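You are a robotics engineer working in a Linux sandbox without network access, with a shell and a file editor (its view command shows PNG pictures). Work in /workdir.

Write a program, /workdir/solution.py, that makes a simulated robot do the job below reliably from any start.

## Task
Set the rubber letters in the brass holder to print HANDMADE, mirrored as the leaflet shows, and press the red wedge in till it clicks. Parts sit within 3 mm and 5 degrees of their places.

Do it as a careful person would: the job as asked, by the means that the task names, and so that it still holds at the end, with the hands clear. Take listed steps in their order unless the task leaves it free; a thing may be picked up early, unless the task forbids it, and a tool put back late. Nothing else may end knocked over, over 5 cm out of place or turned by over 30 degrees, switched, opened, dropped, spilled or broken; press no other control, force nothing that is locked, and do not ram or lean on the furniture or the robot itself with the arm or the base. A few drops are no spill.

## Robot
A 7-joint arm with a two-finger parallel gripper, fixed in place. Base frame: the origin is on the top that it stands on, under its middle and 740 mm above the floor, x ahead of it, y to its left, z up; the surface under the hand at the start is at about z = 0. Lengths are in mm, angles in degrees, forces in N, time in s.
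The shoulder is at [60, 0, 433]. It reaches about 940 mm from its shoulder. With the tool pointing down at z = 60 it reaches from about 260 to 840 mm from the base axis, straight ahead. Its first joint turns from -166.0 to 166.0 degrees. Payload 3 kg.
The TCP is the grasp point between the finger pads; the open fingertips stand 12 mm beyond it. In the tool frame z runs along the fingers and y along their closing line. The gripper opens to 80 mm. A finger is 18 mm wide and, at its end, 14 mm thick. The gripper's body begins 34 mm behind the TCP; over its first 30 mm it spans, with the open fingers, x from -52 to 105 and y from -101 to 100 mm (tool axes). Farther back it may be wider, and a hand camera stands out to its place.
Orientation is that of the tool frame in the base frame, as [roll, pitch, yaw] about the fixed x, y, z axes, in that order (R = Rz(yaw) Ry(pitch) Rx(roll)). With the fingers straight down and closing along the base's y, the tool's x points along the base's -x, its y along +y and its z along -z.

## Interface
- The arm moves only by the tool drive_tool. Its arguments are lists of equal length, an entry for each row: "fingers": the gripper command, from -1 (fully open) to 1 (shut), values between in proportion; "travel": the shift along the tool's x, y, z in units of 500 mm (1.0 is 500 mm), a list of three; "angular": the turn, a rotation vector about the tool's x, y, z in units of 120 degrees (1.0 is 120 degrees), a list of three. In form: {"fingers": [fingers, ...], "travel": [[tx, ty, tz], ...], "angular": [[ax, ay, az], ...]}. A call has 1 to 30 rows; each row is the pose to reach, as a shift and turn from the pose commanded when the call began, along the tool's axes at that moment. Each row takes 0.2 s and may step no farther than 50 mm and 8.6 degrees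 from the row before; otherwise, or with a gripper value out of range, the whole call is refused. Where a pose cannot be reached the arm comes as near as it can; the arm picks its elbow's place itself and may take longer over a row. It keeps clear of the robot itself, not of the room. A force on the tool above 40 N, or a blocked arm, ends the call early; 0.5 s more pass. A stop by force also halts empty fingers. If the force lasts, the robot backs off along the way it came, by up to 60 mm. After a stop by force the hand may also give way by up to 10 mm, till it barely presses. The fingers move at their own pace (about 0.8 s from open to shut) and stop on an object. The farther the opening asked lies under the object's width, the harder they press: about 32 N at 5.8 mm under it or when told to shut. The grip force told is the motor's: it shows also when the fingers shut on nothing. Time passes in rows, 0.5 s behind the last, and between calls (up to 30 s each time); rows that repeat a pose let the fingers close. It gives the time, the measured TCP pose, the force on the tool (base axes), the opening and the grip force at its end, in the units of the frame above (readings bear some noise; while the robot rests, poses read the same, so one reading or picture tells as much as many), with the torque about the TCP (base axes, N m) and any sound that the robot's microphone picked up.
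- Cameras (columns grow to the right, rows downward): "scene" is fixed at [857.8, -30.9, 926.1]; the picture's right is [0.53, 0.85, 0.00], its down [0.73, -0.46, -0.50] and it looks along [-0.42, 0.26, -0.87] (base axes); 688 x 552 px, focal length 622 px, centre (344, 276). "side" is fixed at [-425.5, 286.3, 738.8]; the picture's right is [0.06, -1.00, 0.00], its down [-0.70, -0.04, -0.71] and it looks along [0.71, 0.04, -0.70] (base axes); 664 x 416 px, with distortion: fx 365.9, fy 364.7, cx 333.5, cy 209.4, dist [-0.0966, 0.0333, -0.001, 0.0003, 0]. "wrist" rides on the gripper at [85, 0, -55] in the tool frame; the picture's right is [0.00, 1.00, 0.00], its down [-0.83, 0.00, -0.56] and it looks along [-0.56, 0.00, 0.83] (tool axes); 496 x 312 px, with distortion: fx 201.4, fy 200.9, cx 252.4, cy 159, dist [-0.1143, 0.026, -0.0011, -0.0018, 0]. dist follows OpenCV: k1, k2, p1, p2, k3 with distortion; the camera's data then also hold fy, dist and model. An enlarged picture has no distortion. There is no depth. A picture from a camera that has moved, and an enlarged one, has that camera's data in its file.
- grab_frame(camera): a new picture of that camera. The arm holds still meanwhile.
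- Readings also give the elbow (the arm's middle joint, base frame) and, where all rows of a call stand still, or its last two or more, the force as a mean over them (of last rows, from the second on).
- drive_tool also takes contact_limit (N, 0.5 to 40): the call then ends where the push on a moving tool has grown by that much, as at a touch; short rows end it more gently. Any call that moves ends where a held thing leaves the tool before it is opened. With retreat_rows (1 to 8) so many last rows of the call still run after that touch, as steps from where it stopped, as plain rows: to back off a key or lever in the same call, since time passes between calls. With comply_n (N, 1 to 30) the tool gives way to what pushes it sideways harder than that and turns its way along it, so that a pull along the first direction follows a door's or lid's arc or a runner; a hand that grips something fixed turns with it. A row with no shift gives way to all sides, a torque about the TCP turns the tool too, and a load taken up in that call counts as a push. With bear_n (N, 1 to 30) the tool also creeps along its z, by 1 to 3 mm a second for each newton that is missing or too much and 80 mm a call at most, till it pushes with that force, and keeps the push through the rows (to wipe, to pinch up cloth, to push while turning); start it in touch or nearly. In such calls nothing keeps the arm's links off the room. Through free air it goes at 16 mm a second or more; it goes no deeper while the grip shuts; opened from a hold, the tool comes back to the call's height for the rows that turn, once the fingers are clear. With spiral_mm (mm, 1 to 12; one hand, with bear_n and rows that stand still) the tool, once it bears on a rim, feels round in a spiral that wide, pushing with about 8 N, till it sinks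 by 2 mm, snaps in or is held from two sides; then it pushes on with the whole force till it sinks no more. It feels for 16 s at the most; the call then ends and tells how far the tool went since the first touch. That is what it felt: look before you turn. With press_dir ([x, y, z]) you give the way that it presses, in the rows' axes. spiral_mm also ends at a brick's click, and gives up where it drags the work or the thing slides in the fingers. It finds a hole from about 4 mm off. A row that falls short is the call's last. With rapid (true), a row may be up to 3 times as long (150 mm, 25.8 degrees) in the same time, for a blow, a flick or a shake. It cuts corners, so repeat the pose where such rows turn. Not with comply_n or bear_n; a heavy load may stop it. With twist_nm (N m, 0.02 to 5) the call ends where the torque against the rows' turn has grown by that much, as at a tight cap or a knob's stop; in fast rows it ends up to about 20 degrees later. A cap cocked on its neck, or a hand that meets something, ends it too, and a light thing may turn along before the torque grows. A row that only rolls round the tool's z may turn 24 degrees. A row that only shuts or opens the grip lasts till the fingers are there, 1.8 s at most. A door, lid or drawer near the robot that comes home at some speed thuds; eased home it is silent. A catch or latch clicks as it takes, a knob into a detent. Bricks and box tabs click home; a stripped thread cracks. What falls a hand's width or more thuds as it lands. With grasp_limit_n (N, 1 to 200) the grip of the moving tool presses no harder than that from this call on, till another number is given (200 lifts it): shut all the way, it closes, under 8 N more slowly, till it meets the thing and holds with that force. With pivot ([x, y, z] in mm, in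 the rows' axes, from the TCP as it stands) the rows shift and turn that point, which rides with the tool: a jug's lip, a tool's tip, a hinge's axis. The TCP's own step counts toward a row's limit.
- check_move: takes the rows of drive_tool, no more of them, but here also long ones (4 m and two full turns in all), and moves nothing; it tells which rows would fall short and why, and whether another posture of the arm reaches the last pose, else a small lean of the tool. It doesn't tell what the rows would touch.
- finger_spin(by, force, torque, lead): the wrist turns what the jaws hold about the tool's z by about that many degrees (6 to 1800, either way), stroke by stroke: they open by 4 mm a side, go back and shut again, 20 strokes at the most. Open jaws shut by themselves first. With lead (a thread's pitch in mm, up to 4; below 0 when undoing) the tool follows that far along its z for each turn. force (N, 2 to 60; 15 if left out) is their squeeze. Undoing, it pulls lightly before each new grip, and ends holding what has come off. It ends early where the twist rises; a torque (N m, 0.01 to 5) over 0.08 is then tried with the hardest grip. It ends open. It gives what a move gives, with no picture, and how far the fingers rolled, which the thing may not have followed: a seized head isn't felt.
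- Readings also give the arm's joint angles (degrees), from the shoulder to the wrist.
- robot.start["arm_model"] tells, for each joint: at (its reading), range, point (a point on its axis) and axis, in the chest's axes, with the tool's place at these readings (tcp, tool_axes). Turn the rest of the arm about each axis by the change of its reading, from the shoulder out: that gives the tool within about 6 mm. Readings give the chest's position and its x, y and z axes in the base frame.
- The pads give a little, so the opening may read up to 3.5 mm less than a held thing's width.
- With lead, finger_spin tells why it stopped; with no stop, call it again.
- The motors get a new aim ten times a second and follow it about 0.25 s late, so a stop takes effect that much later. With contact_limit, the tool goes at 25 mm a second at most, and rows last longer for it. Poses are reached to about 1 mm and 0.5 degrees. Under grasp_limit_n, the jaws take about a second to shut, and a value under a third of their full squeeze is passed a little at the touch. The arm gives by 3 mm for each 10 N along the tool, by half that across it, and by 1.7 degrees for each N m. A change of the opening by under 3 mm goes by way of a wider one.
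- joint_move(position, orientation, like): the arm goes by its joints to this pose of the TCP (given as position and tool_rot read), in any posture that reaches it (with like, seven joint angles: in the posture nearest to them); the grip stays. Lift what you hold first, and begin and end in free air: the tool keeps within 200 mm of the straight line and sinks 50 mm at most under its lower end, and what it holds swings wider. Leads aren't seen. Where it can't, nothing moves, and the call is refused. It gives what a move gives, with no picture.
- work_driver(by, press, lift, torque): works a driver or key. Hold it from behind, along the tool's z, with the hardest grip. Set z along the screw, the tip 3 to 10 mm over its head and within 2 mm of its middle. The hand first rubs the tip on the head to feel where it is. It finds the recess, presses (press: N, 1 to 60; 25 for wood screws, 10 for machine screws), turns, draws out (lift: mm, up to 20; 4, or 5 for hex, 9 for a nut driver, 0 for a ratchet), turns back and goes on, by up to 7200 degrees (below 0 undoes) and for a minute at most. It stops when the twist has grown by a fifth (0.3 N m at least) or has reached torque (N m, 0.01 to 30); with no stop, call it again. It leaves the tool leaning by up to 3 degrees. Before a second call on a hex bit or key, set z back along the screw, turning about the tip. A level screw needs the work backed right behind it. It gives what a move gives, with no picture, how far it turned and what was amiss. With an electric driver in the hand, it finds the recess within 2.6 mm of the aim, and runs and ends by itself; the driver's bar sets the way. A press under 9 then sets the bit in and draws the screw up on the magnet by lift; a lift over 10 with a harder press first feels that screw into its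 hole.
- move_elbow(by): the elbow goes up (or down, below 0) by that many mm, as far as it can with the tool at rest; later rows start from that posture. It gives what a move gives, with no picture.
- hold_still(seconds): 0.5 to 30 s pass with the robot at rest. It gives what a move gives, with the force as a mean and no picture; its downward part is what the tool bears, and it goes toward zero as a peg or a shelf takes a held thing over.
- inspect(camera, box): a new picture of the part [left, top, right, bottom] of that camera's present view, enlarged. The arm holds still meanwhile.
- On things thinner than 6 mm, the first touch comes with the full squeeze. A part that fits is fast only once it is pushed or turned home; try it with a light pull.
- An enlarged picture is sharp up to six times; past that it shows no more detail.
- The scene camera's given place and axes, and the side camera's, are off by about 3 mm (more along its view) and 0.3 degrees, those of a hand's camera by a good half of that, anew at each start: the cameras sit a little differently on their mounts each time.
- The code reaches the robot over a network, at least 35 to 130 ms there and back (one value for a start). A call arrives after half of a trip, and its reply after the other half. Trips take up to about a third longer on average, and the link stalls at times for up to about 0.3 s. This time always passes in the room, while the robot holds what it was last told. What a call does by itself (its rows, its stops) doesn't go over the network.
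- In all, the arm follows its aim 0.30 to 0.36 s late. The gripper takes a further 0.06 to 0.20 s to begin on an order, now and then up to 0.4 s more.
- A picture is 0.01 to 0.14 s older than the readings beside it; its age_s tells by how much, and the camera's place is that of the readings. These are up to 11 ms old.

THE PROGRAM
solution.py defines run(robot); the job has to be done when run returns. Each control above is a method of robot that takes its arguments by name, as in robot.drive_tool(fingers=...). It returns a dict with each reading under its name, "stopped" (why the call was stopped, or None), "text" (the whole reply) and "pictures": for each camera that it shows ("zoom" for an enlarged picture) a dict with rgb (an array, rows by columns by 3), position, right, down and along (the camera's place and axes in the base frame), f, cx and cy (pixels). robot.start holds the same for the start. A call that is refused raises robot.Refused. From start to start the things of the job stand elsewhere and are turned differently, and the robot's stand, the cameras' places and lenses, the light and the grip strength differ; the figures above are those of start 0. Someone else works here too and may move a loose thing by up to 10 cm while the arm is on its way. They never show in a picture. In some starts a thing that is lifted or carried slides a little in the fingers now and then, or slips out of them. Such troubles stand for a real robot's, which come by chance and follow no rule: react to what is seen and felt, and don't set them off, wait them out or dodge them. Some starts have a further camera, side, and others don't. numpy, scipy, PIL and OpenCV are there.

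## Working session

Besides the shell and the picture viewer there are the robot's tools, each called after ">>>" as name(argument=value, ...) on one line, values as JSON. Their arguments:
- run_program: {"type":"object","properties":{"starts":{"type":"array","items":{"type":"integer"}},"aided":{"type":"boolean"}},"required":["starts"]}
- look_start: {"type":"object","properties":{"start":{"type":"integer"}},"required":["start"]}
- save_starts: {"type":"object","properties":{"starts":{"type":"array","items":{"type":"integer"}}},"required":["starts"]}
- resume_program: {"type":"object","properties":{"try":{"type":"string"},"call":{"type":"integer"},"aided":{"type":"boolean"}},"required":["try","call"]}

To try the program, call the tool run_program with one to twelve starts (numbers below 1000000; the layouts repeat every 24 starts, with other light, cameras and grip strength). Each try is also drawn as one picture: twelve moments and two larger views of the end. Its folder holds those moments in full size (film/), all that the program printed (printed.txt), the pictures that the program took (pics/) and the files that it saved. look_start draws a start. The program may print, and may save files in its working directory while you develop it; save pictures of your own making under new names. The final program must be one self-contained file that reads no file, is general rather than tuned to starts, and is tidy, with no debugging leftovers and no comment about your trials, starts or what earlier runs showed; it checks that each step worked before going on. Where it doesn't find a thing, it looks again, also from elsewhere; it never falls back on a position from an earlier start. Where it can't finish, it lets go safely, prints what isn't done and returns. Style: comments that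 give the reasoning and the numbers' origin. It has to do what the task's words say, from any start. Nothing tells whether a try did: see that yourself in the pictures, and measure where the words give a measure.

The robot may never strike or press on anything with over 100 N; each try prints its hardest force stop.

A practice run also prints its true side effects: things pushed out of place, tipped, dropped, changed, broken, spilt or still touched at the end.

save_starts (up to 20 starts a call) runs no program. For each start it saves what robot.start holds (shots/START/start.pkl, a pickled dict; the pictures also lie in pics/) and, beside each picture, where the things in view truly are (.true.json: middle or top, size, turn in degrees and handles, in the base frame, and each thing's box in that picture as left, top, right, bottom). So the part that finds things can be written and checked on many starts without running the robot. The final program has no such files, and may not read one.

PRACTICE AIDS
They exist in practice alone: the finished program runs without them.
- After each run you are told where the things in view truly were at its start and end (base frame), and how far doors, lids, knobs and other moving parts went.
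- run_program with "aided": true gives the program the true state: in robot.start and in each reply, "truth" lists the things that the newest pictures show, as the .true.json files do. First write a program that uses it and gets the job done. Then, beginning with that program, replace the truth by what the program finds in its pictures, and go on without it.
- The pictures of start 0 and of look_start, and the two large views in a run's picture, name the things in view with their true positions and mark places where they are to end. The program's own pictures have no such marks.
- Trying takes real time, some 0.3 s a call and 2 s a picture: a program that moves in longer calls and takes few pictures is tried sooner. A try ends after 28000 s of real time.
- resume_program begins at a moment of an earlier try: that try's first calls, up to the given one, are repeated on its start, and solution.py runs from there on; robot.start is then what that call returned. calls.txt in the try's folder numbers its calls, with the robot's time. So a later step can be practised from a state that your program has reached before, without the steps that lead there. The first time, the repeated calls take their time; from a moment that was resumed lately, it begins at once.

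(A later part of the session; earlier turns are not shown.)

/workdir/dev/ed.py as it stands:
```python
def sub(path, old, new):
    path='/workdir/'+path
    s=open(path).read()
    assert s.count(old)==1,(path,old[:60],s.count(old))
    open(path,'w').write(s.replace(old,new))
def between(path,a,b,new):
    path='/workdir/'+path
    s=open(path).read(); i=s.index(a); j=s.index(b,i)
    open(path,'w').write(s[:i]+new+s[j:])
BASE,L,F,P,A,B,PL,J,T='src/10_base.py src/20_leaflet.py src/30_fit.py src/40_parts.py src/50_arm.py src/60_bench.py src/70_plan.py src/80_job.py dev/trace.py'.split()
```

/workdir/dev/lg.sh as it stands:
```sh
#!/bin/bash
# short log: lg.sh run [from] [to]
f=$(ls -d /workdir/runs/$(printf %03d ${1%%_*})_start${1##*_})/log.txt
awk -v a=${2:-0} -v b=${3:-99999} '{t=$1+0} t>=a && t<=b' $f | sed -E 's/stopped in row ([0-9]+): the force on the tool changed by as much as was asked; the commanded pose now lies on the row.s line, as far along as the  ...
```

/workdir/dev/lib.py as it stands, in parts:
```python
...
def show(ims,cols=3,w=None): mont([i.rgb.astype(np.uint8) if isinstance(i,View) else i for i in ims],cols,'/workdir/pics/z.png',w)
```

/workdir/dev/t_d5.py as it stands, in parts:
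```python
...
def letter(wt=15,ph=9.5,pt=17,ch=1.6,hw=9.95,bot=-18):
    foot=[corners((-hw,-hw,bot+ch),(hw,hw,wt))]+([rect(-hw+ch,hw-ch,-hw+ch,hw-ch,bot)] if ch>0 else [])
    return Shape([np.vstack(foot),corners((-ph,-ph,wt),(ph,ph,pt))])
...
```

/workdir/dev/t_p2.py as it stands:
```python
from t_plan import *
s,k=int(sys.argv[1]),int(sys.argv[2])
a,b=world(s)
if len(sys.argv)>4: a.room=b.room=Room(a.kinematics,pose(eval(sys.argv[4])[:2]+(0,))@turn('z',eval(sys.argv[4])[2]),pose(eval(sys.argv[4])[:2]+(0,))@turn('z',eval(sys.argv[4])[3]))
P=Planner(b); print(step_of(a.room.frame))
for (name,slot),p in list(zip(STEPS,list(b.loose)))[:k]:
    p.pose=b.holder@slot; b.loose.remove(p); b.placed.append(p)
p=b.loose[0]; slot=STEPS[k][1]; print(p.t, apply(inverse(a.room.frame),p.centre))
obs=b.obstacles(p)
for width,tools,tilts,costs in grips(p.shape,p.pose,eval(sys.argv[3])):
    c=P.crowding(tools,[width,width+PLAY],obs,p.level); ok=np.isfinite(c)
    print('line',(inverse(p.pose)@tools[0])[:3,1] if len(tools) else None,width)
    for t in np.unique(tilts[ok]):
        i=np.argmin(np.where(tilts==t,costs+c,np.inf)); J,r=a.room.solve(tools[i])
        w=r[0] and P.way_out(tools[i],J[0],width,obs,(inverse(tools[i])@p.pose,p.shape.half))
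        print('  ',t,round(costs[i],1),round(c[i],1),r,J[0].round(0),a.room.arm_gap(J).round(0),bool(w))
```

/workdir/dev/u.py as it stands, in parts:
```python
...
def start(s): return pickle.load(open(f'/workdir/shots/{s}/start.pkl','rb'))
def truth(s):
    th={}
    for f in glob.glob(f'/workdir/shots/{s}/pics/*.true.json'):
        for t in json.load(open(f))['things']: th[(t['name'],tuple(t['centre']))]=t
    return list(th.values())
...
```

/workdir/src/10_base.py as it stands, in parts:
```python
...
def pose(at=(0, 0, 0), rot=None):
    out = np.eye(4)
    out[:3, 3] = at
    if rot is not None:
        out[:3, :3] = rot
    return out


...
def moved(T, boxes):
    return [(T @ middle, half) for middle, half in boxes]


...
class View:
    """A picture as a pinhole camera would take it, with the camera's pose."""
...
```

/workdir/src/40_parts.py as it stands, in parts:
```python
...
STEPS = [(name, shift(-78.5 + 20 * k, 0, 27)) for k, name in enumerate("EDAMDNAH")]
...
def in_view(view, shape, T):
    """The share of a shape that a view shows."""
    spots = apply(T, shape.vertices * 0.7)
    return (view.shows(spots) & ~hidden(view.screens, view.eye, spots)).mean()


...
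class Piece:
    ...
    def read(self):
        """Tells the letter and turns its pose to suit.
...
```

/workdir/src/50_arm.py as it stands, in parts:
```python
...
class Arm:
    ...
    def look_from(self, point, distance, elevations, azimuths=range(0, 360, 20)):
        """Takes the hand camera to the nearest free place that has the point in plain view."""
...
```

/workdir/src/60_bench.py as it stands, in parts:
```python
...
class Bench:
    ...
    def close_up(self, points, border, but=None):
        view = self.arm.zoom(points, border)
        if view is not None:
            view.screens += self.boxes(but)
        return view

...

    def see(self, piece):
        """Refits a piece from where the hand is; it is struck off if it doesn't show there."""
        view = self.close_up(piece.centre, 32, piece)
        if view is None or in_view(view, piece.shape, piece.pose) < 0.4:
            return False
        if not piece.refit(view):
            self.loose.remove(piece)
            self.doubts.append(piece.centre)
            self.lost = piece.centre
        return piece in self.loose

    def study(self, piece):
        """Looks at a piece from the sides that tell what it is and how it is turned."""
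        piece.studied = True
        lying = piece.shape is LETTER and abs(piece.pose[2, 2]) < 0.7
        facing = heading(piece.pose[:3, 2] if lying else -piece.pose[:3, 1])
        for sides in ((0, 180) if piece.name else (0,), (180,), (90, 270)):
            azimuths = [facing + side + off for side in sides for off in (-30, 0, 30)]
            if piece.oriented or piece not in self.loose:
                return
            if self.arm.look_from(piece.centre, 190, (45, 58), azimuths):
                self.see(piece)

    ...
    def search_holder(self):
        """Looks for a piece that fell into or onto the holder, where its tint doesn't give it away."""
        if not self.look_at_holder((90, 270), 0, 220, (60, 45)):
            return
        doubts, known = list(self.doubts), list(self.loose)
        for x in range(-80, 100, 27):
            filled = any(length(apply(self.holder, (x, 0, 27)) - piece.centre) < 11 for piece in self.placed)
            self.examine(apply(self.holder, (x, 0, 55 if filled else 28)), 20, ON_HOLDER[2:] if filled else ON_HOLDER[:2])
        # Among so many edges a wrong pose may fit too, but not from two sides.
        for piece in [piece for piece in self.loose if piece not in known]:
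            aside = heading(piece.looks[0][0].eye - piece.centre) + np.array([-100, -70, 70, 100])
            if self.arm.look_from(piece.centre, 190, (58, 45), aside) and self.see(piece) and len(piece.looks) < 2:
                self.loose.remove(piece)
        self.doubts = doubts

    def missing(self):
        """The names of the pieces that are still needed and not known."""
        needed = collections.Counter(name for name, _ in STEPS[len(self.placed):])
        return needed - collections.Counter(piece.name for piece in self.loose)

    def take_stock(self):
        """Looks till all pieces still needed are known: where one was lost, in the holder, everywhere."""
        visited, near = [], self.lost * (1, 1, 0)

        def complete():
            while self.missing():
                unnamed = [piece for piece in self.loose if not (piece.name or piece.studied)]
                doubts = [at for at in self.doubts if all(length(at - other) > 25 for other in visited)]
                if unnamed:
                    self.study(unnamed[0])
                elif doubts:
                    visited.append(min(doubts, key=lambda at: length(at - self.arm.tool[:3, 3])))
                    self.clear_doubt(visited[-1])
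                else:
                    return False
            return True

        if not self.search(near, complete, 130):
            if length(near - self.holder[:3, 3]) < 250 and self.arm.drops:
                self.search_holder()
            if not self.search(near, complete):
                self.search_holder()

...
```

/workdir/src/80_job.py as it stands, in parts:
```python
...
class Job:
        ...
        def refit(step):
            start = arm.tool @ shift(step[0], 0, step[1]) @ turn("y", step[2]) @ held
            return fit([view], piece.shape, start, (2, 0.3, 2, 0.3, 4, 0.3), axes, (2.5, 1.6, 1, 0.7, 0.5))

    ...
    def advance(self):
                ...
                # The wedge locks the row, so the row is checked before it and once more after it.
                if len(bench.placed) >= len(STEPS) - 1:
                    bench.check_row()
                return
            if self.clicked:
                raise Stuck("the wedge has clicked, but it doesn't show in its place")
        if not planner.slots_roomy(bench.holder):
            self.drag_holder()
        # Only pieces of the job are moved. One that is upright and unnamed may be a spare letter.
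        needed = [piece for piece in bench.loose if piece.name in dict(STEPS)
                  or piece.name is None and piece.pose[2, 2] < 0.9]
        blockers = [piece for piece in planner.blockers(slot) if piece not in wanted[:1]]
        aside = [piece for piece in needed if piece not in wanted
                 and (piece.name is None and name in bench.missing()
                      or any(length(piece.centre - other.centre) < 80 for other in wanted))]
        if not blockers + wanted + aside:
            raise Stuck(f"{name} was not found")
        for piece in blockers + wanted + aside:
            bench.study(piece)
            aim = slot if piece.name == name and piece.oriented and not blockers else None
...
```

```bash
cd /workdir/dev && export OMP_NUM_THREADS=1 && W=165 ./lg.sh 17_13 60 | grep -v -E "fit |track_holder -> True|touch r|confirm|seated" | cut -c1-165 | head -120
```

```text
 62.0 see -> True #23 <D [136.9 476.3 18.3] up[0.0, 0.0, 1.0] n2 0.79 0.16 0.53> truth ter d err [ 0.9 -0.7 0.3]
 76.9 search -> False 
 76.9 search ([467.7 258.1 0. ], .)
 92.8 see -> True #33 <None? [753.8 396.1 10.1] up[1.0, 0.0, 0.0] n2 0.16 0.09 0.14> truth ter a err [ 0.8 -1.9 0.1]
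 97.2 see -> True #34 <None? [753.7 396.3 10.1] up[1.0, 0.0, 0.0] n3 0.17 0.09 0.17> truth ter a err [ 0.7 -1.7 0.1]
 265.3 POSTURE DIFFERS [-128. -2. -37.6 152.7 -29.4 58. -203. ] [-114.4 -2.6 -51.3 152.8 -30.3 58.2 -202.5]
 270.9 POSTURE DIFFERS [-141.6 0.1 1.5 150.4 -24.8 59.3 -201.7] [-100.1 0.1 -40.1 150.5 -24.7 59.1 -201.8]
 270.9 search -> False 
 270.9 search_holder ()
 280.5 take (<E [ 68.4 294.2 18. ] up[0.0, 0.0, 1.0] n1 0.23 0.10 0.23>, Grip(w20 [ -2. 0 17. -179.3 0 -15.7] J[109. 18. -17. 165. -6. 6. -29.]))
 314.6 see -> True #71 <E [ 66.8 294.9 18.1] up[0.0, 0.0, 1.0] n2 0.57 0.30 0.43> truth ter e err [ 0.8 -0.1 0.1]
 318.4 see -> True #72 <E [ 66.9 294.9 18.1] up[0.0, 0.0, 1.0] n3 0.57 0.32 0.43> truth ter e err [ 0.9 -0.1 0.1]
 362.1 insert -> True 
 362.1 take (<D [769.1 427.9 18.1] up[0.0, 0.0, 1.0] n1 0.58 0.07 0.17>, Grip(w27 [ -3.5 2. 17. 39. 145.5 -10.4] K J[ 23. 71. 10. 63. 22. 25. -58.]))
 375.6 see -> True #78 <D [769.2 427.7 18.2] up[0.0, 0.0, 1.0] n2 0.57 0.07 0.26> truth ter d err [ 1.2 -0.3 0.2]
 379.5 see -> True #79 <D [769. 427.7 18.1] up[0.0, 0.0, 1.0] n3 0.57 0.07 0.26> truth ter d err [ 1. -0.3 0.1]
 397.2 set_down (<D [769. 427.7 18.1] up[0.0, 0.0, 1.0] n3 0.57 0.07 0.26>, Grip(w27 [ -1.8 0.8 17.6 0. 138.3 0. ] K J[ 23. 71. 10. 63. 22. 25. -58.]), Place([687.7 
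 414.9 see -> True #82 <None? [685.2 190.8 18. ] up[0.0, 0.0, 1.0] n1 0.14 0.13 0.02> truth ter d err [ 2.2 -2.2 0. ]
 414.9 take_stock ()
 414.9 search ([467.7 258.1 0. ], ., 130)
 421.8 see -> True #83 <D [684.3 192.1 18. ] up[0.0, 0.0, 1.0] n2 0.36 0.12 0.20> truth ter d err [ 1.3 -0.9 0. ]
 434.1 search -> False 
 434.1 search ([467.7 258.1 0. ], .)
 507.6 POSTURE DIFFERS [ 90.6 0.2 0.5 145.5 4.5 53.1 7.8] [ 73.9 0.2 17.2 145.5 4.4 52.9 8.1]
 507.6 TRAVEL FAILED [140.1 -31.8 40.1 161.2 32.3 45.9 113. ] [ 73.9 0.2 17.2 145.5 4.4 52.9 8.1]
 507.6 TRAVEL FAILED [146.5 -40.3 41.2 159.5 12.8 61.8 111.6] [ 73.9 0.2 17.2 145.5 4.4 52.9 8.1]
 507.6 TRAVEL FAILED [ 151. 7.6 25.4 138.7 -16.4 64.6 -191.8] [ 73.9 0.2 17.2 145.5 4.4 52.9 8.1]
 507.6 TRAVEL FAILED [ 152.2 1.9 32.5 146.3 -21.2 60.1 -199.9] [ 73.9 0.2 17.2 145.5 4.4 52.9 8.1]
 507.6 TRAVEL FAILED [146.9 -36.9 29.7 161.3 2.8 57.6 109. ] [ 73.9 0.2 17.2 145.5 4.4 52.9 8.1]
 519.1 TRAVEL FAILED [ 155. -15.7 26.1 158.9 1.7 50.3 -201.8] [ 134.5 -4.6 -21.4 154.7 28.9 53. -149. ]
 519.1 TRAVEL FAILED [ 150.7 -15.8 23.7 143.7 4.6 66.8 -189.7] [ 134.5 -4.6 -21.4 154.7 28.9 53. -149. ]
 519.1 TRAVEL FAILED [ 150.9 10.2 24.5 134.9 -6.7 67. -179.4] [ 134.5 -4.6 -21.4 154.7 28.9 53. -149. ]
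 519.1 TRAVEL FAILED [138.9 -58.1 37.8 166.3 32.8 69.6 108.2] [ 134.5 -4.6 -21.4 154.7 28.9 53. -149. ]
 519.1 TRAVEL FAILED [ 150.8 -17.1 24.5 144.8 11.6 67.1 -172.6] [ 134.5 -4.6 -21.4 154.7 28.9 53. -149. ]
 519.1 TRAVEL FAILED [ 152. -22. 27.3 157.9 13.9 38.9 -172.7] [ 134.5 -4.6 -21.4 154.7 28.9 53. -149. ]
 519.1 TRAVEL FAILED [ 150.6 8.8 23.3 136.9 4.4 65.2 -168.3] [ 134.5 -4.6 -21.4 154.7 28.9 53. -149. ]
 519.1 TRAVEL FAILED [ 150.8 4.9 24.7 150.2 1.6 36. -165.7] [ 134.5 -4.6 -21.4 154.7 28.9 53. -149. ]
 536.2 POSTURE DIFFERS [ -14. -1.8 2. 160.8 19.9 32. -150. ] [ -0.3 -1.8 -11.8 160.9 18.8 31.9 -149.2]
 577.9 TRAVEL FAILED [ 147.5 3.5 32.9 153.9 -18.8 35.5 -203. ] [ 87.6 11.5 9.7 145.7 32.5 19.4 -93.5]
 577.9 TRAVEL FAILED [ 151.3 12.2 26.2 134.4 -18.5 68.3 -189.3] [ 87.6 11.5 9.7 145.7 32.5 19.4 -93.5]
 577.9 TRAVEL FAILED [ 152.2 6.9 33.9 142.4 -24.2 63.9 -196.1] [ 87.6 11.5 9.7 145.7 32.5 19.4 -93.5]
 577.9 TRAVEL FAILED [ 151.1 7.9 27.3 133.8 -10.9 52.8 -193.8] [ 87.6 11.5 9.7 145.7 32.5 19.4 -93.5]
 586.0 POSTURE DIFFERS [ 107.8 -0.6 3. 151.8 31.5 56.3 -153.3] [ 97.9 -0.8 13. 151.9 31.6 56.2 -153.3]
 586.0 TRAVEL FAILED [ 150.9 -5.7 24. 149.9 0.3 56.2 -185.9] [ 97.9 -0.8 13. 151.9 31.6 56.2 -153.3]
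 586.0 TRAVEL FAILED [ 152.8 -7.8 29.3 152.1 -3.4 54.8 -196.3] [ 97.9 -0.8 13. 151.9 31.6 56.2 -153.3]
 586.0 TRAVEL FAILED [ 151.1 11. 24.9 129.5 -6.8 54.7 -179.2] [ 97.9 -0.8 13. 151.9 31.6 56.2 -153.3]
 586.0 TRAVEL FAILED [ 151. -11.5 24.3 149.8 6.9 42. -190.3] [ 97.9 -0.8 13. 151.9 31.6 56.2 -153.3]
 586.0 TRAVEL FAILED [ 151.3 -6.8 25.8 151. 10.6 55.8 -171.2] [ 97.9 -0.8 13. 151.9 31.6 56.2 -153.3]
 586.0 TRAVEL FAILED [ 152.2 -8. 28.4 162.8 9.6 25.5 -168.4] [ 97.9 -0.8 13. 151.9 31.6 56.2 -153.3]
 586.0 TRAVEL FAILED [ 151.3 -12.8 25.3 150.9 8.6 42. -170.4] [ 97.9 -0.8 13. 151.9 31.6 56.2 -153.3]
 586.0 TRAVEL FAILED [ 150.6 -7.3 23.4 137.1 8.1 70.3 -170.8] [ 97.9 -0.8 13. 151.9 31.6 56.2 -153.3]
 597.3 search -> False 
 597.3 search_holder ()
 603.5 take (<D [684.3 192.1 18. ] up[0.0, 0.0, 1.0] n2 0.36 0.12 0.20>, Grip(w20 [ 4. 0 13. 0. 180. 0.] J[ 17. 47. 0. 100. 0. 33. -102.]))
 631.2 see -> True #123 <D [684.3 192.4 18. ] up[0.0, 0.0, 1.0] n3 0.48 0.09 0.24> truth ter d err [ 1.3 -0.6 0. ]
 635.1 see -> True #124 <D [684.1 192.7 18.1] up[0.0, 0.0, 1.0] n4 0.50 0.08 0.23> truth ter d err [ 1.1 -0.3 0.1]
 673.5 insert -> True 
 673.5 take_stock ()
 673.5 search ([467.7 258.1 0. ], ., 130)
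 682.7 search -> False 
 682.7 search ([467.7 258.1 0. ], .)
 696.2 POSTURE DIFFERS [ 12.9 5.3 3.7 151. 9.1 4.9 -192.3] [ 4.6 5.4 11.4 151. 5.3 4.8 -189.5]
 752.3 TRAVEL FAILED [140.1 -31.8 40.1 161.2 32.3 45.9 113. ] [ 80.8 2.2 4.5 144.5 24.6 44.1 45.9]
 752.3 TRAVEL FAILED [146.5 -40.3 41.2 159.5 12.8 61.8 111.6] [ 80.8 2.2 4.5 144.5 24.6 44.1 45.9]
 752.3 TRAVEL FAILED [ 151. 7.6 25.4 138.7 -16.4 64.6 -191.8] [ 80.8 2.2 4.5 144.5 24.6 44.1 45.9]
 752.3 TRAVEL FAILED [ 152.2 1.9 32.5 146.3 -21.2 60.1 -199.9] [ 80.8 2.2 4.5 144.5 24.6 44.1 45.9]
 769.3 TRAVEL FAILED [ 155. -15.7 26.1 158.9 1.7 50.3 -201.8] [ 140.2 -5.1 -27.3 155. 28.2 52.7 -148.4]
 769.3 TRAVEL FAILED [ 150.7 -15.8 23.7 143.7 4.6 66.8 -189.7] [ 140.2 -5.1 -27.3 155. 28.2 52.7 -148.4]
 769.3 TRAVEL FAILED [ 150.9 10.2 24.5 134.9 -6.7 67. -179.4] [ 140.2 -5.1 -27.3 155. 28.2 52.7 -148.4]
 769.3 TRAVEL FAILED [138.9 -58.1 37.8 166.3 32.8 69.6 108.2] [ 140.2 -5.1 -27.3 155. 28.2 52.7 -148.4]
 769.3 TRAVEL FAILED [ 150.8 -17.1 24.5 144.8 11.6 67.1 -172.6] [ 140.2 -5.1 -27.3 155. 28.2 52.7 -148.4]
 769.3 TRAVEL FAILED [ 152. -22. 27.3 157.9 13.9 38.9 -172.7] [ 140.2 -5.1 -27.3 155. 28.2 52.7 -148.4]
 769.3 TRAVEL FAILED [ 150.8 4.9 24.7 150.2 1.6 36. -165.7] [ 140.2 -5.1 -27.3 155. 28.2 52.7 -148.4]
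 769.3 TRAVEL FAILED [ 150.6 8.8 23.3 136.9 4.4 65.2 -168.3] [ 140.2 -5.1 -27.3 155. 28.2 52.7 -148.4]
 832.9 TRAVEL FAILED [ 147.5 3.5 32.9 153.9 -18.8 35.5 -203. ] [ 76.2 12.6 8.7 144.6 33.8 17.5 -87.1]
 832.9 TRAVEL FAILED [ 151.3 12.2 26.2 134.4 -18.5 68.3 -189.3] [ 76.2 12.6 8.7 144.6 33.8 17.5 -87.1]
 832.9 TRAVEL FAILED [ 152.2 6.9 33.9 142.4 -24.2 63.9 -196.1] [ 76.2 12.6 8.7 144.6 33.8 17.5 -87.1]
 832.9 TRAVEL FAILED [ 151.1 7.9 27.3 133.8 -10.9 52.8 -193.8] [ 76.2 12.6 8.7 144.6 33.8 17.5 -87.1]
 832.9 TRAVEL FAILED [ 150.9 -5.7 24. 149.9 0.3 56.2 -185.9] [ 76.2 12.6 8.7 144.6 33.8 17.5 -87.1]
 832.9 TRAVEL FAILED [ 151.1 11. 24.9 129.5 -6.8 54.7 -179.2] [ 76.2 12.6 8.7 144.6 33.8 17.5 -87.1]
 832.9 TRAVEL FAILED [ 152.8 -7.8 29.3 152.1 -3.4 54.8 -196.3] [ 76.2 12.6 8.7 144.6 33.8 17.5 -87.1]
 832.9 TRAVEL FAILED [ 151. -11.5 24.3 149.8 6.9 42. -190.3] [ 76.2 12.6 8.7 144.6 33.8 17.5 -87.1]
 832.9 TRAVEL FAILED [ 152.2 -8. 28.4 162.8 9.6 25.5 -168.4] [ 76.2 12.6 8.7 144.6 33.8 17.5 -87.1]
 832.9 TRAVEL FAILED [ 151.3 -6.8 25.8 151. 10.6 55.8 -171.2] [ 76.2 12.6 8.7 144.6 33.8 17.5 -87.1]
 832.9 TRAVEL FAILED [ 151.3 -12.8 25.3 150.9 8.6 42. -170.4] [ 76.2 12.6 8.7 144.6 33.8 17.5 -87.1]
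 832.9 TRAVEL FAILED [ 150.6 -7.3 23.4 137.1 8.1 70.3 -170.8] [ 76.2 12.6 8.7 144.6 33.8 17.5 -87.1]
 832.9 search -> False 
 832.9 search_holder ()
 854.0 take (<A [398.2 193.9 18. ] up[0.0, 0.0, 1.0] n1 0.57 0.53 0.55>, Grip(w20 [ 2. 0. 13. 0. 180. 0.] J[ 30. 24. 0 154. 0 3. -55.]))
 879.8 see -> True #166 <A [397.6 193.5 18.2] up[0.0, 0.0, 1.0] n2 0.59 0.53 0.59> truth ter a err [1.6 0.5 0.2]
 883.5 see -> True #167 <A [397.6 193.5 18.1] up[0.0, 0.0, 1.0] n3 0.58 0.51 0.58> truth ter a err [1.6 0.5 0.1]
 927.7 insert -> True 
 927.7 take_stock ()
 927.7 search ([467.7 258.1 0. ], ., 130)
 937.5 search -> False 
 937.5 search ([467.7 258.1 0. ], .)
1003.5 TRAVEL FAILED [140.1 -31.8 40.1 161.2 32.3 45.9 113. ] [ 77.8 2.3 7.6 144.5 24.6 43.9 46.1]
1003.5 TRAVEL FAILED [146.5 -40.3 41.2 159.5 12.8 61.8 111.6] [ 77.8 2.3 7.6 144.5 24.6 43.9 46.1]
1003.5 TRAVEL FAILED [ 151. 7.6 25.4 138.7 -16.4 64.6 -191.8] [ 77.8 2.3 7.6 144.5 24.6 43.9 46.1]
1003.5 TRAVEL FAILED [ 152.2 1.9 32.5 146.3 -21.2 60.1 -199.9] [ 77.8 2.3 7.6 144.5 24.6 43.9 46.1]
1003.5 TRAVEL FAILED [146.9 -36.9 29.7 161.3 2.8 57.6 109. ] [ 77.8 2.3 7.6 144.5 24.6 43.9 46.1]
1017.7 POSTURE DIFFERS [ 141.4 -5.1 -28.4 154.9 28.2 52.6 -148.4] [ 130.2 -4.5 -17.1 154.7 29.5 53.2 -149.5]
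1017.7 TRAVEL FAILED [ 155. -15.7 26.1 158.9 1.7 50.3 -201.8] [ 130.2 -4.5 -17.1 154.7 29.5 53.2 -149.5]
1017.7 TRAVEL FAILED [ 150.7 -15.8 23.7 143.7 4.6 66.8 -189.7] [ 130.2 -4.5 -17.1 154.7 29.5 53.2 -149.5]
1017.7 TRAVEL FAILED [ 150.9 10.2 24.5 134.9 -6.7 67. -179.4] [ 130.2 -4.5 -17.1 154.7 29.5 53.2 -149.5]
1017.7 TRAVEL FAILED [138.9 -58.1 37.8 166.3 32.8 69.6 108.2] [ 130.2 -4.5 -17.1 154.7 29.5 53.2 -149.5]
1017.7 TRAVEL FAILED [ 150.8 -17.1 24.5 144.8 11.6 67.1 -172.6] [ 130.2 -4.5 -17.1 154.7 29.5 53.2 -149.5]
1017.7 TRAVEL FAILED [ 152. -22. 27.3 157.9 13.9 38.9 -172.7] [ 130.2 -4.5 -17.1 154.7 29.5 53.2 -149.5]
1017.7 TRAVEL FAILED [ 150.6 8.8 23.3 136.9 4.4 65.2 -168.3] [ 130.2 -4.5 -17.1 154.7 29.5 53.2 -149.5]
1017.7 TRAVEL FAILED [ 150.8 4.9 24.7 150.2 1.6 36. -165.7] [ 130.2 -4.5 -17.1 154.7 29.5 53.2 -149.5]
1035.4 POSTURE DIFFERS [ -14. -1.8 2. 160.8 19.9 32. -150. ] [ -3.3 -1.7 -8.9 160.7 19.5 32.2 -149.7]
1077.9 TRAVEL FAILED [ 147.5 3.5 32.9 153.9 -18.8 35.5 -203. ] [ 87.3 11.5 9.9 145.7 32.7 19.3 -93.4]
1077.9 TRAVEL FAILED [ 151.3 12.2 26.2 134.4 -18.5 68.3 -189.3] [ 87.3 11.5 9.9 145.7 32.7 19.3 -93.4]
1077.9 TRAVEL FAILED [ 152.2 6.9 33.9 142.4 -24.2 63.9 -196.1] [ 87.3 11.5 9.9 145.7 32.7 19.3 -93.4]
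1077.9 TRAVEL FAILED [ 151.1 7.9 27.3 133.8 -10.9 52.8 -193.8] [ 87.3 11.5 9.9 145.7 32.7 19.3 -93.4]
1088.4 POSTURE DIFFERS [ 107.8 -0.6 3. 151.8 31.5 56.3 -153.3] [ 95.9 -0.7 15. 151.7 31.6 56.4 -153.5]
1088.4 TRAVEL FAILED [ 150.9 -5.7 24. 149.9 0.3 56.2 -185.9] [ 95.9 -0.7 15. 151.7 31.6 56.4 -153.5]
1088.4 TRAVEL FAILED [ 152.8 -7.8 29.3 152.1 -3.4 54.8 -196.3] [ 95.9 -0.7 15. 151.7 31.6 56.4 -153.5]
1088.4 TRAVEL FAILED [ 151.1 11. 24.9 129.5 -6.8 54.7 -179.2] [ 95.9 -0.7 15. 151.7 31.6 56.4 -153.5]
1088.4 TRAVEL FAILED [ 151. -11.5 24.3 149.8 6.9 42. -190.3] [ 95.9 -0.7 15. 151.7 31.6 56.4 -153.5]
```

```bash
cd /workdir/dev && export OMP_NUM_THREADS=1 && python - <<'E'
from ed import *
between(B,'    def see(self, piece):','    def study(','''    def see(self, piece):
        """Refits a piece from where the hand is; it is struck off if it is missing from a plain view."""
        view = self.close_up(piece.centre, 32, piece)
        shown = 0 if view is None else in_view(view, piece.shape, piece.pose)
        found = shown > 0.4 and piece.refit(view)
        if shown > 0.7 and not found:
            self.loose.remove(piece)
            self.doubts.append(piece.centre)
            self.lost = piece.centre
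        return found

''')
sub(B,'''                if unnamed:
                    self.study(unnamed[0])
                elif doubts:''','''                if unnamed:
                    self.study(unnamed[0])
                elif sum(self.missing().values()) <= len(self.unread()):
                    break
                elif doubts:''')
sub(B,'''    def take_stock(self):''','''    def unread(self):
        """The letters that have to be stood up to be read. The spare ones all stand upright."""
        return [piece for piece in self.loose if piece.name is None and piece.pose[2, 2] < 0.9]

    def take_stock(self):''')
between(J,'''        # Only pieces of the job are moved.''','''        blockers = [piece''','''        # Only pieces of the job are moved; one that is upright and unnamed may be a spare letter.
        needed = [piece for piece in bench.loose if piece.name in dict(STEPS)] + bench.unread()
''')
sub(B,'''            if self.arm.look_from(piece.centre, 190, (58, 45), aside) and self.see(piece) and len(piece.looks) < 2:
                self.loose.remove(piece)''','''            if self.arm.look_from(piece.centre, 190, (58, 45), aside) and self.see(piece) and len(piece.looks) < 2:
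                self.loose.remove(piece)''')
E
(python t_plan.py "range(0,12)" > /tmp/p1.txt 2>&1 &) ; python t_plan.py "range(12,24)" > /tmp/p2.txt 2>&1; sleep 20; cat /tmp/p1.txt /tmp/p2.txt
```

```text
0 DRAG [15.  0.  0.] E:y+0 D:y+0 A:y+0 M:y-10 D~:z+0>(107)y-30>(416)y+0 N:y+0 A:y+20 H:y-10 w:y-10 17s
1 E:y+10/ D:y+0 A:y+0 M:y+0/ D:y+0 N:y+0 A:y+10 H:y+0 w:y+0 12s
2 E:x+30>(401)y+0 D:y+0 A~:y-30>(169)y+0 M:y+0 D:y+0 N:y+30 A:y+0/ H:y-10 w:y-10 16s
3 E:y+40/ D:y+0 A:y-10 M:y+0 D:y+0 N:y-10 A:y+0 H:y+50 w~:y-20>(319)y-30 17s
4 E:y+0 D:y+0 A:y+0 M:y+0 D:y+30 N:y+0 A:y+0 H:y+0 w:y+30 16s
5 E:y+0 D:y+0 A:y+0 M:y+0 D:y+0 N:y+0 A:y+0 H~:y-30>(138)y+0 w:x+40>(159)y+4 19s
6 E:y+0 D:y+0 A:y+0 M:y+0 D~:y+50 N~:y-30>(219)y+0 A:y+0 H:y+0 w:y+0 16s
7 E:y+0 D:y+0 A:y+0 M~:y-30>(254)y+0 D:y+0 N:y+0 A:y+0 H:y+0 w:y+0 15s
8 E:y+0 D:y+0 A:y+0 M:x+0>(121)y+0 D~:y+45/ N:y+0 A:y+0 H:y-30 w:y+0 13s
9 E:y+0 D:y+0 A~:z-10>(262)y-30>(89)y+0 M:y+0 D:y-10 N~:y-20>(226)y+45 A:y+0 H:y+0 w:x-30>(111)y-4 25s
10 E:y+40 D:y+0 A:y+0 M:y+0 D:y-30/ N:y+0 A:x+50/>(278)y+0 H:y+0 w:y+0 14s
11 E:y+0 D~:y-30>(233)y+0 A~:y-30>(138)y+0 M:y+0 D:y+30 N:y+30 A:y+0 H:y+0 w~:y-30 16s
12 E:y+0 D:y+0 A:y-20 M:y+20 D:y+0 N:y+0 A:y-10 H:y+0 w~:y-15>(201)y+4 15s
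13 E:y+45 D:y-30K>(178)y+0 A~:y-20>(177)y-30>(57)y+0 M:y+0 D:y+0 N:y+0 A:y+0 H:y+0 w:y+0 21s
14 E:y+0 D:y+0 A:y+0K/>(189)y+0 M:y+0 D:y+0 N:y+0 A:y+0 H:x-10>(84)y+0 w:y+0 20s
15 E:y+30 D:y+0 A:y+0 M:y-20 D:y+30/ N:y+0 A:y-10 H:y+0 w:y-10 13s
16 E:y+0 D:y+0 A:y+0 M:y+0 D:y+0 N:y+0 A:y+0/ H:y+0 w:y+30 14s
17 E:y+0 D:y+0 A:y+0 M~:y-30>(238)y+0 D:x+40>(248)y+0 N:y+30 A:y+0 H:y-10/ w:y+0 20s
18 E:y+0 D:y+0 A~:y+50>(93)y+0 M:y+10 D:y+0 N:y+0 A:y+0 H:y+0 w:y+0 15s
19 E:y+0 D:y+0 A:y+0 M:y+0 D:y+0 N:y-20 A:y+0 H:y+0 w:y+0 14s
20 E:y+0 D:y+0 A:y+0 M:y-10 D:y+0 N:y+0 A:y+0 H:y+10 w:y+30 11s
21 E:y+10 D:y+0 A:y+0 M:x-20>(249)y+0 D:y+40 N:y+0 A:y+0 H:y+0 w:y+0 16s
22 E:y+0 D:y+0 A:y-30 M:y+0 D:y+0 N:y+0 A:y+0 H:y+0 w:y+0 13s
23 E:NOGRIP D:y+0 A:y+0 M:y+0 D:y+0 N:y+0 A:y-10 H:y+0K>(485)y+0 w:y+30 38s
```

```bash
cd /workdir/dev && export OMP_NUM_THREADS=1 && python t_p2.py 23 0 SQUARE; python t_p2.py 23 0 SKEWED | grep -v line;  python t_p2.py 23 0 LEANING | grep -v line; python -c "
from lib import *
for t in truth(23): print(t['name'],t['centre'],t['size'],t['yaw'])
st=start(23); show([View(p) for p in st['pictures'].values()],3)"
```

```text
[423.7  388.56   0.     0.     0.     0.  ]
('rubber letter e', [-39.0, 248.0, 18.0], -48.0, 0) [-462.7  -140.56   18.  ]
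line [ 1. -0.  0.] 20.0
line [-0.  1.  0.] 20.0
line [-1.  0.  0.] 20.0
line [ 0. -1.  0.] 20.0
[423.7  388.56   0.     0.     0.     0.  ]
('rubber letter e', [-39.0, 248.0, 18.0], -48.0, 0) [-462.7  -140.56   18.  ]
   -40 35.4 11.4 [ True] [  23.   73.   50.  141.  -64.   60. -114.] [83.] False
   -30 37.6 17.1 [ True] [  24.   69.   48.  145.  -74.   52. -107.] [72.] False
   -40 34.6 8.9 [ True] [  38.   69.   51.  138.  -64.   69. -131.] [38.] False
   -30 32.1 12.4 [ True] [  36.   66.   50.  143.  -74.   60. -126.] [44.] False
   -40 48.2 16.7 [ True] [  30.   70.   51.  140.  -63.   65. -123.] [62.] False
   -30 38.2 10.7 [ True] [  30.   66.   50.  145.  -73.   56. -117.] [63.] False
   30 37.6 17.1 [False] [152.  46. -34. 145.  72.  49. -24.] [-64.] False
   40 32.1 12.3 [False] [152.  51. -38. 140.  67.  63. -23.] [-58.] False
   45 31.7 12.3 [False] [151.  54. -39. 138.  65.  69. -23.] [-54.] False
   50 36.1 12.1 [False] [151.  57. -40. 135.  64.  76. -23.] [-51.] False
   45 33.8 26.4 [ True] [ 46.  70.  51. 133. -63.  78.  41.] [18.] False
   50 29.4 19.6 [ True] [ 48.  72.  51. 130. -61.  83.  40.] [19.] False
   20 32.7 17.1 [ True] [ 33.  63.  49. 148. -86.  53.  61.] [53.] False
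   30 29.9 8.4 [ True] [ 36.  65.  50. 143. -74.  60.  54.] [44.] False
   40 32.3 9.3 [ True] [ 38.  69.  50. 138. -64.  69.  49.] [37.] False
   45 36.3 9.4 [ True] [ 39.  71.  51. 135. -60.  74.  48.] [36.] False
   50 35.6 13.1 [ True] [ 41.  74.  51. 130. -57.  79.  46.] [38.] False
   20 34.4 10.5 [ True] [ 29.  63.  48. 149. -86.  49.  72.] [57.] False
   30 36.7 10.6 [ True] [ 31.  65.  49. 145. -73.  55.  63.] [61.] False
   40 48.2 16.7 [ True] [ 31.  69.  50. 140. -62.  63.  57.] [58.] False
   45 58.6 25.5 [ True] [ 32.  71.  51. 137. -57.  68.  54.] [57.] False
[423.7  388.56   0.     0.     0.     0.  ]
('rubber letter e', [-39.0, 248.0, 18.0], -48.0, 0) [-462.7  -140.56   18.  ]
   -40 54.5 36.2 [ True] [  37.   70.   52.  136.  -62.   72. -153.] [41.] False
   45 38.3 25.1 [False] [153.  48. -27. 137.  20.  50.  -5.] [-68.] False
   50 35.6 12.8 [False] [153.  50. -27. 134.  21.  56.  -6.] [-65.] False
   40 54.5 36.2 [ True] [ 37.  70.  52. 136. -62.  72.  27.] [41.] False
   45 38.3 19.9 [ True] [ 40.  73.  51. 132. -60.  77.  26.] [39.] False
   50 39.7 12.8 [ True] [ 42.  75.  51. 128. -57.  82.  26.] [38.] False
brass letter holder [355.0, 52.0, 13.0] [200.0, 44.0, 25.0] -148.0
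rubber letter e [-39.0, 248.0, 18.0] [20.0, 20.0, 36.0] -48.0
rubber letter d [511.0, 131.0, 18.0] [20.0, 20.0, 36.0] -125.0
rubber letter a [719.0, 374.0, 18.0] [20.0, 20.0, 36.0] 20.0
rubber letter m [595.0, 103.0, 18.0] [20.0, 20.0, 36.0] -6.0
rubber letter d [464.0, 202.0, 18.0] [20.0, 20.0, 36.0] 70.0
rubber letter n [278.0, 327.0, 18.0] [20.0, 20.0, 36.0] 70.0
rubber letter a [361.0, 281.0, 18.0] [20.0, 20.0, 36.0] 73.0
rubber letter h [62.0, 286.0, 24.0] [20.0, 20.0, 36.0] -119.0
red wedge [856.0, 61.0, 22.0] [15.0, 20.0, 44.0] -1.0
word stamp leaflet [432.0, 484.0, 133.0] [420.0, 193.0, 265.0] -2.0
rubber letter t [137.0, 245.0, 24.0] [20.0, 20.0, 36.0] -6.0
rubber letter s [129.0, 176.0, 24.0] [20.0, 20.0, 36.0] -6.0
first letter board [133.0, 210.0, 6.0] [200.0, 150.0, 12.0] -6.0
album leaflet [430.0, 484.0, 743.0] [420.0, 193.0, 265.0] 0.0
```

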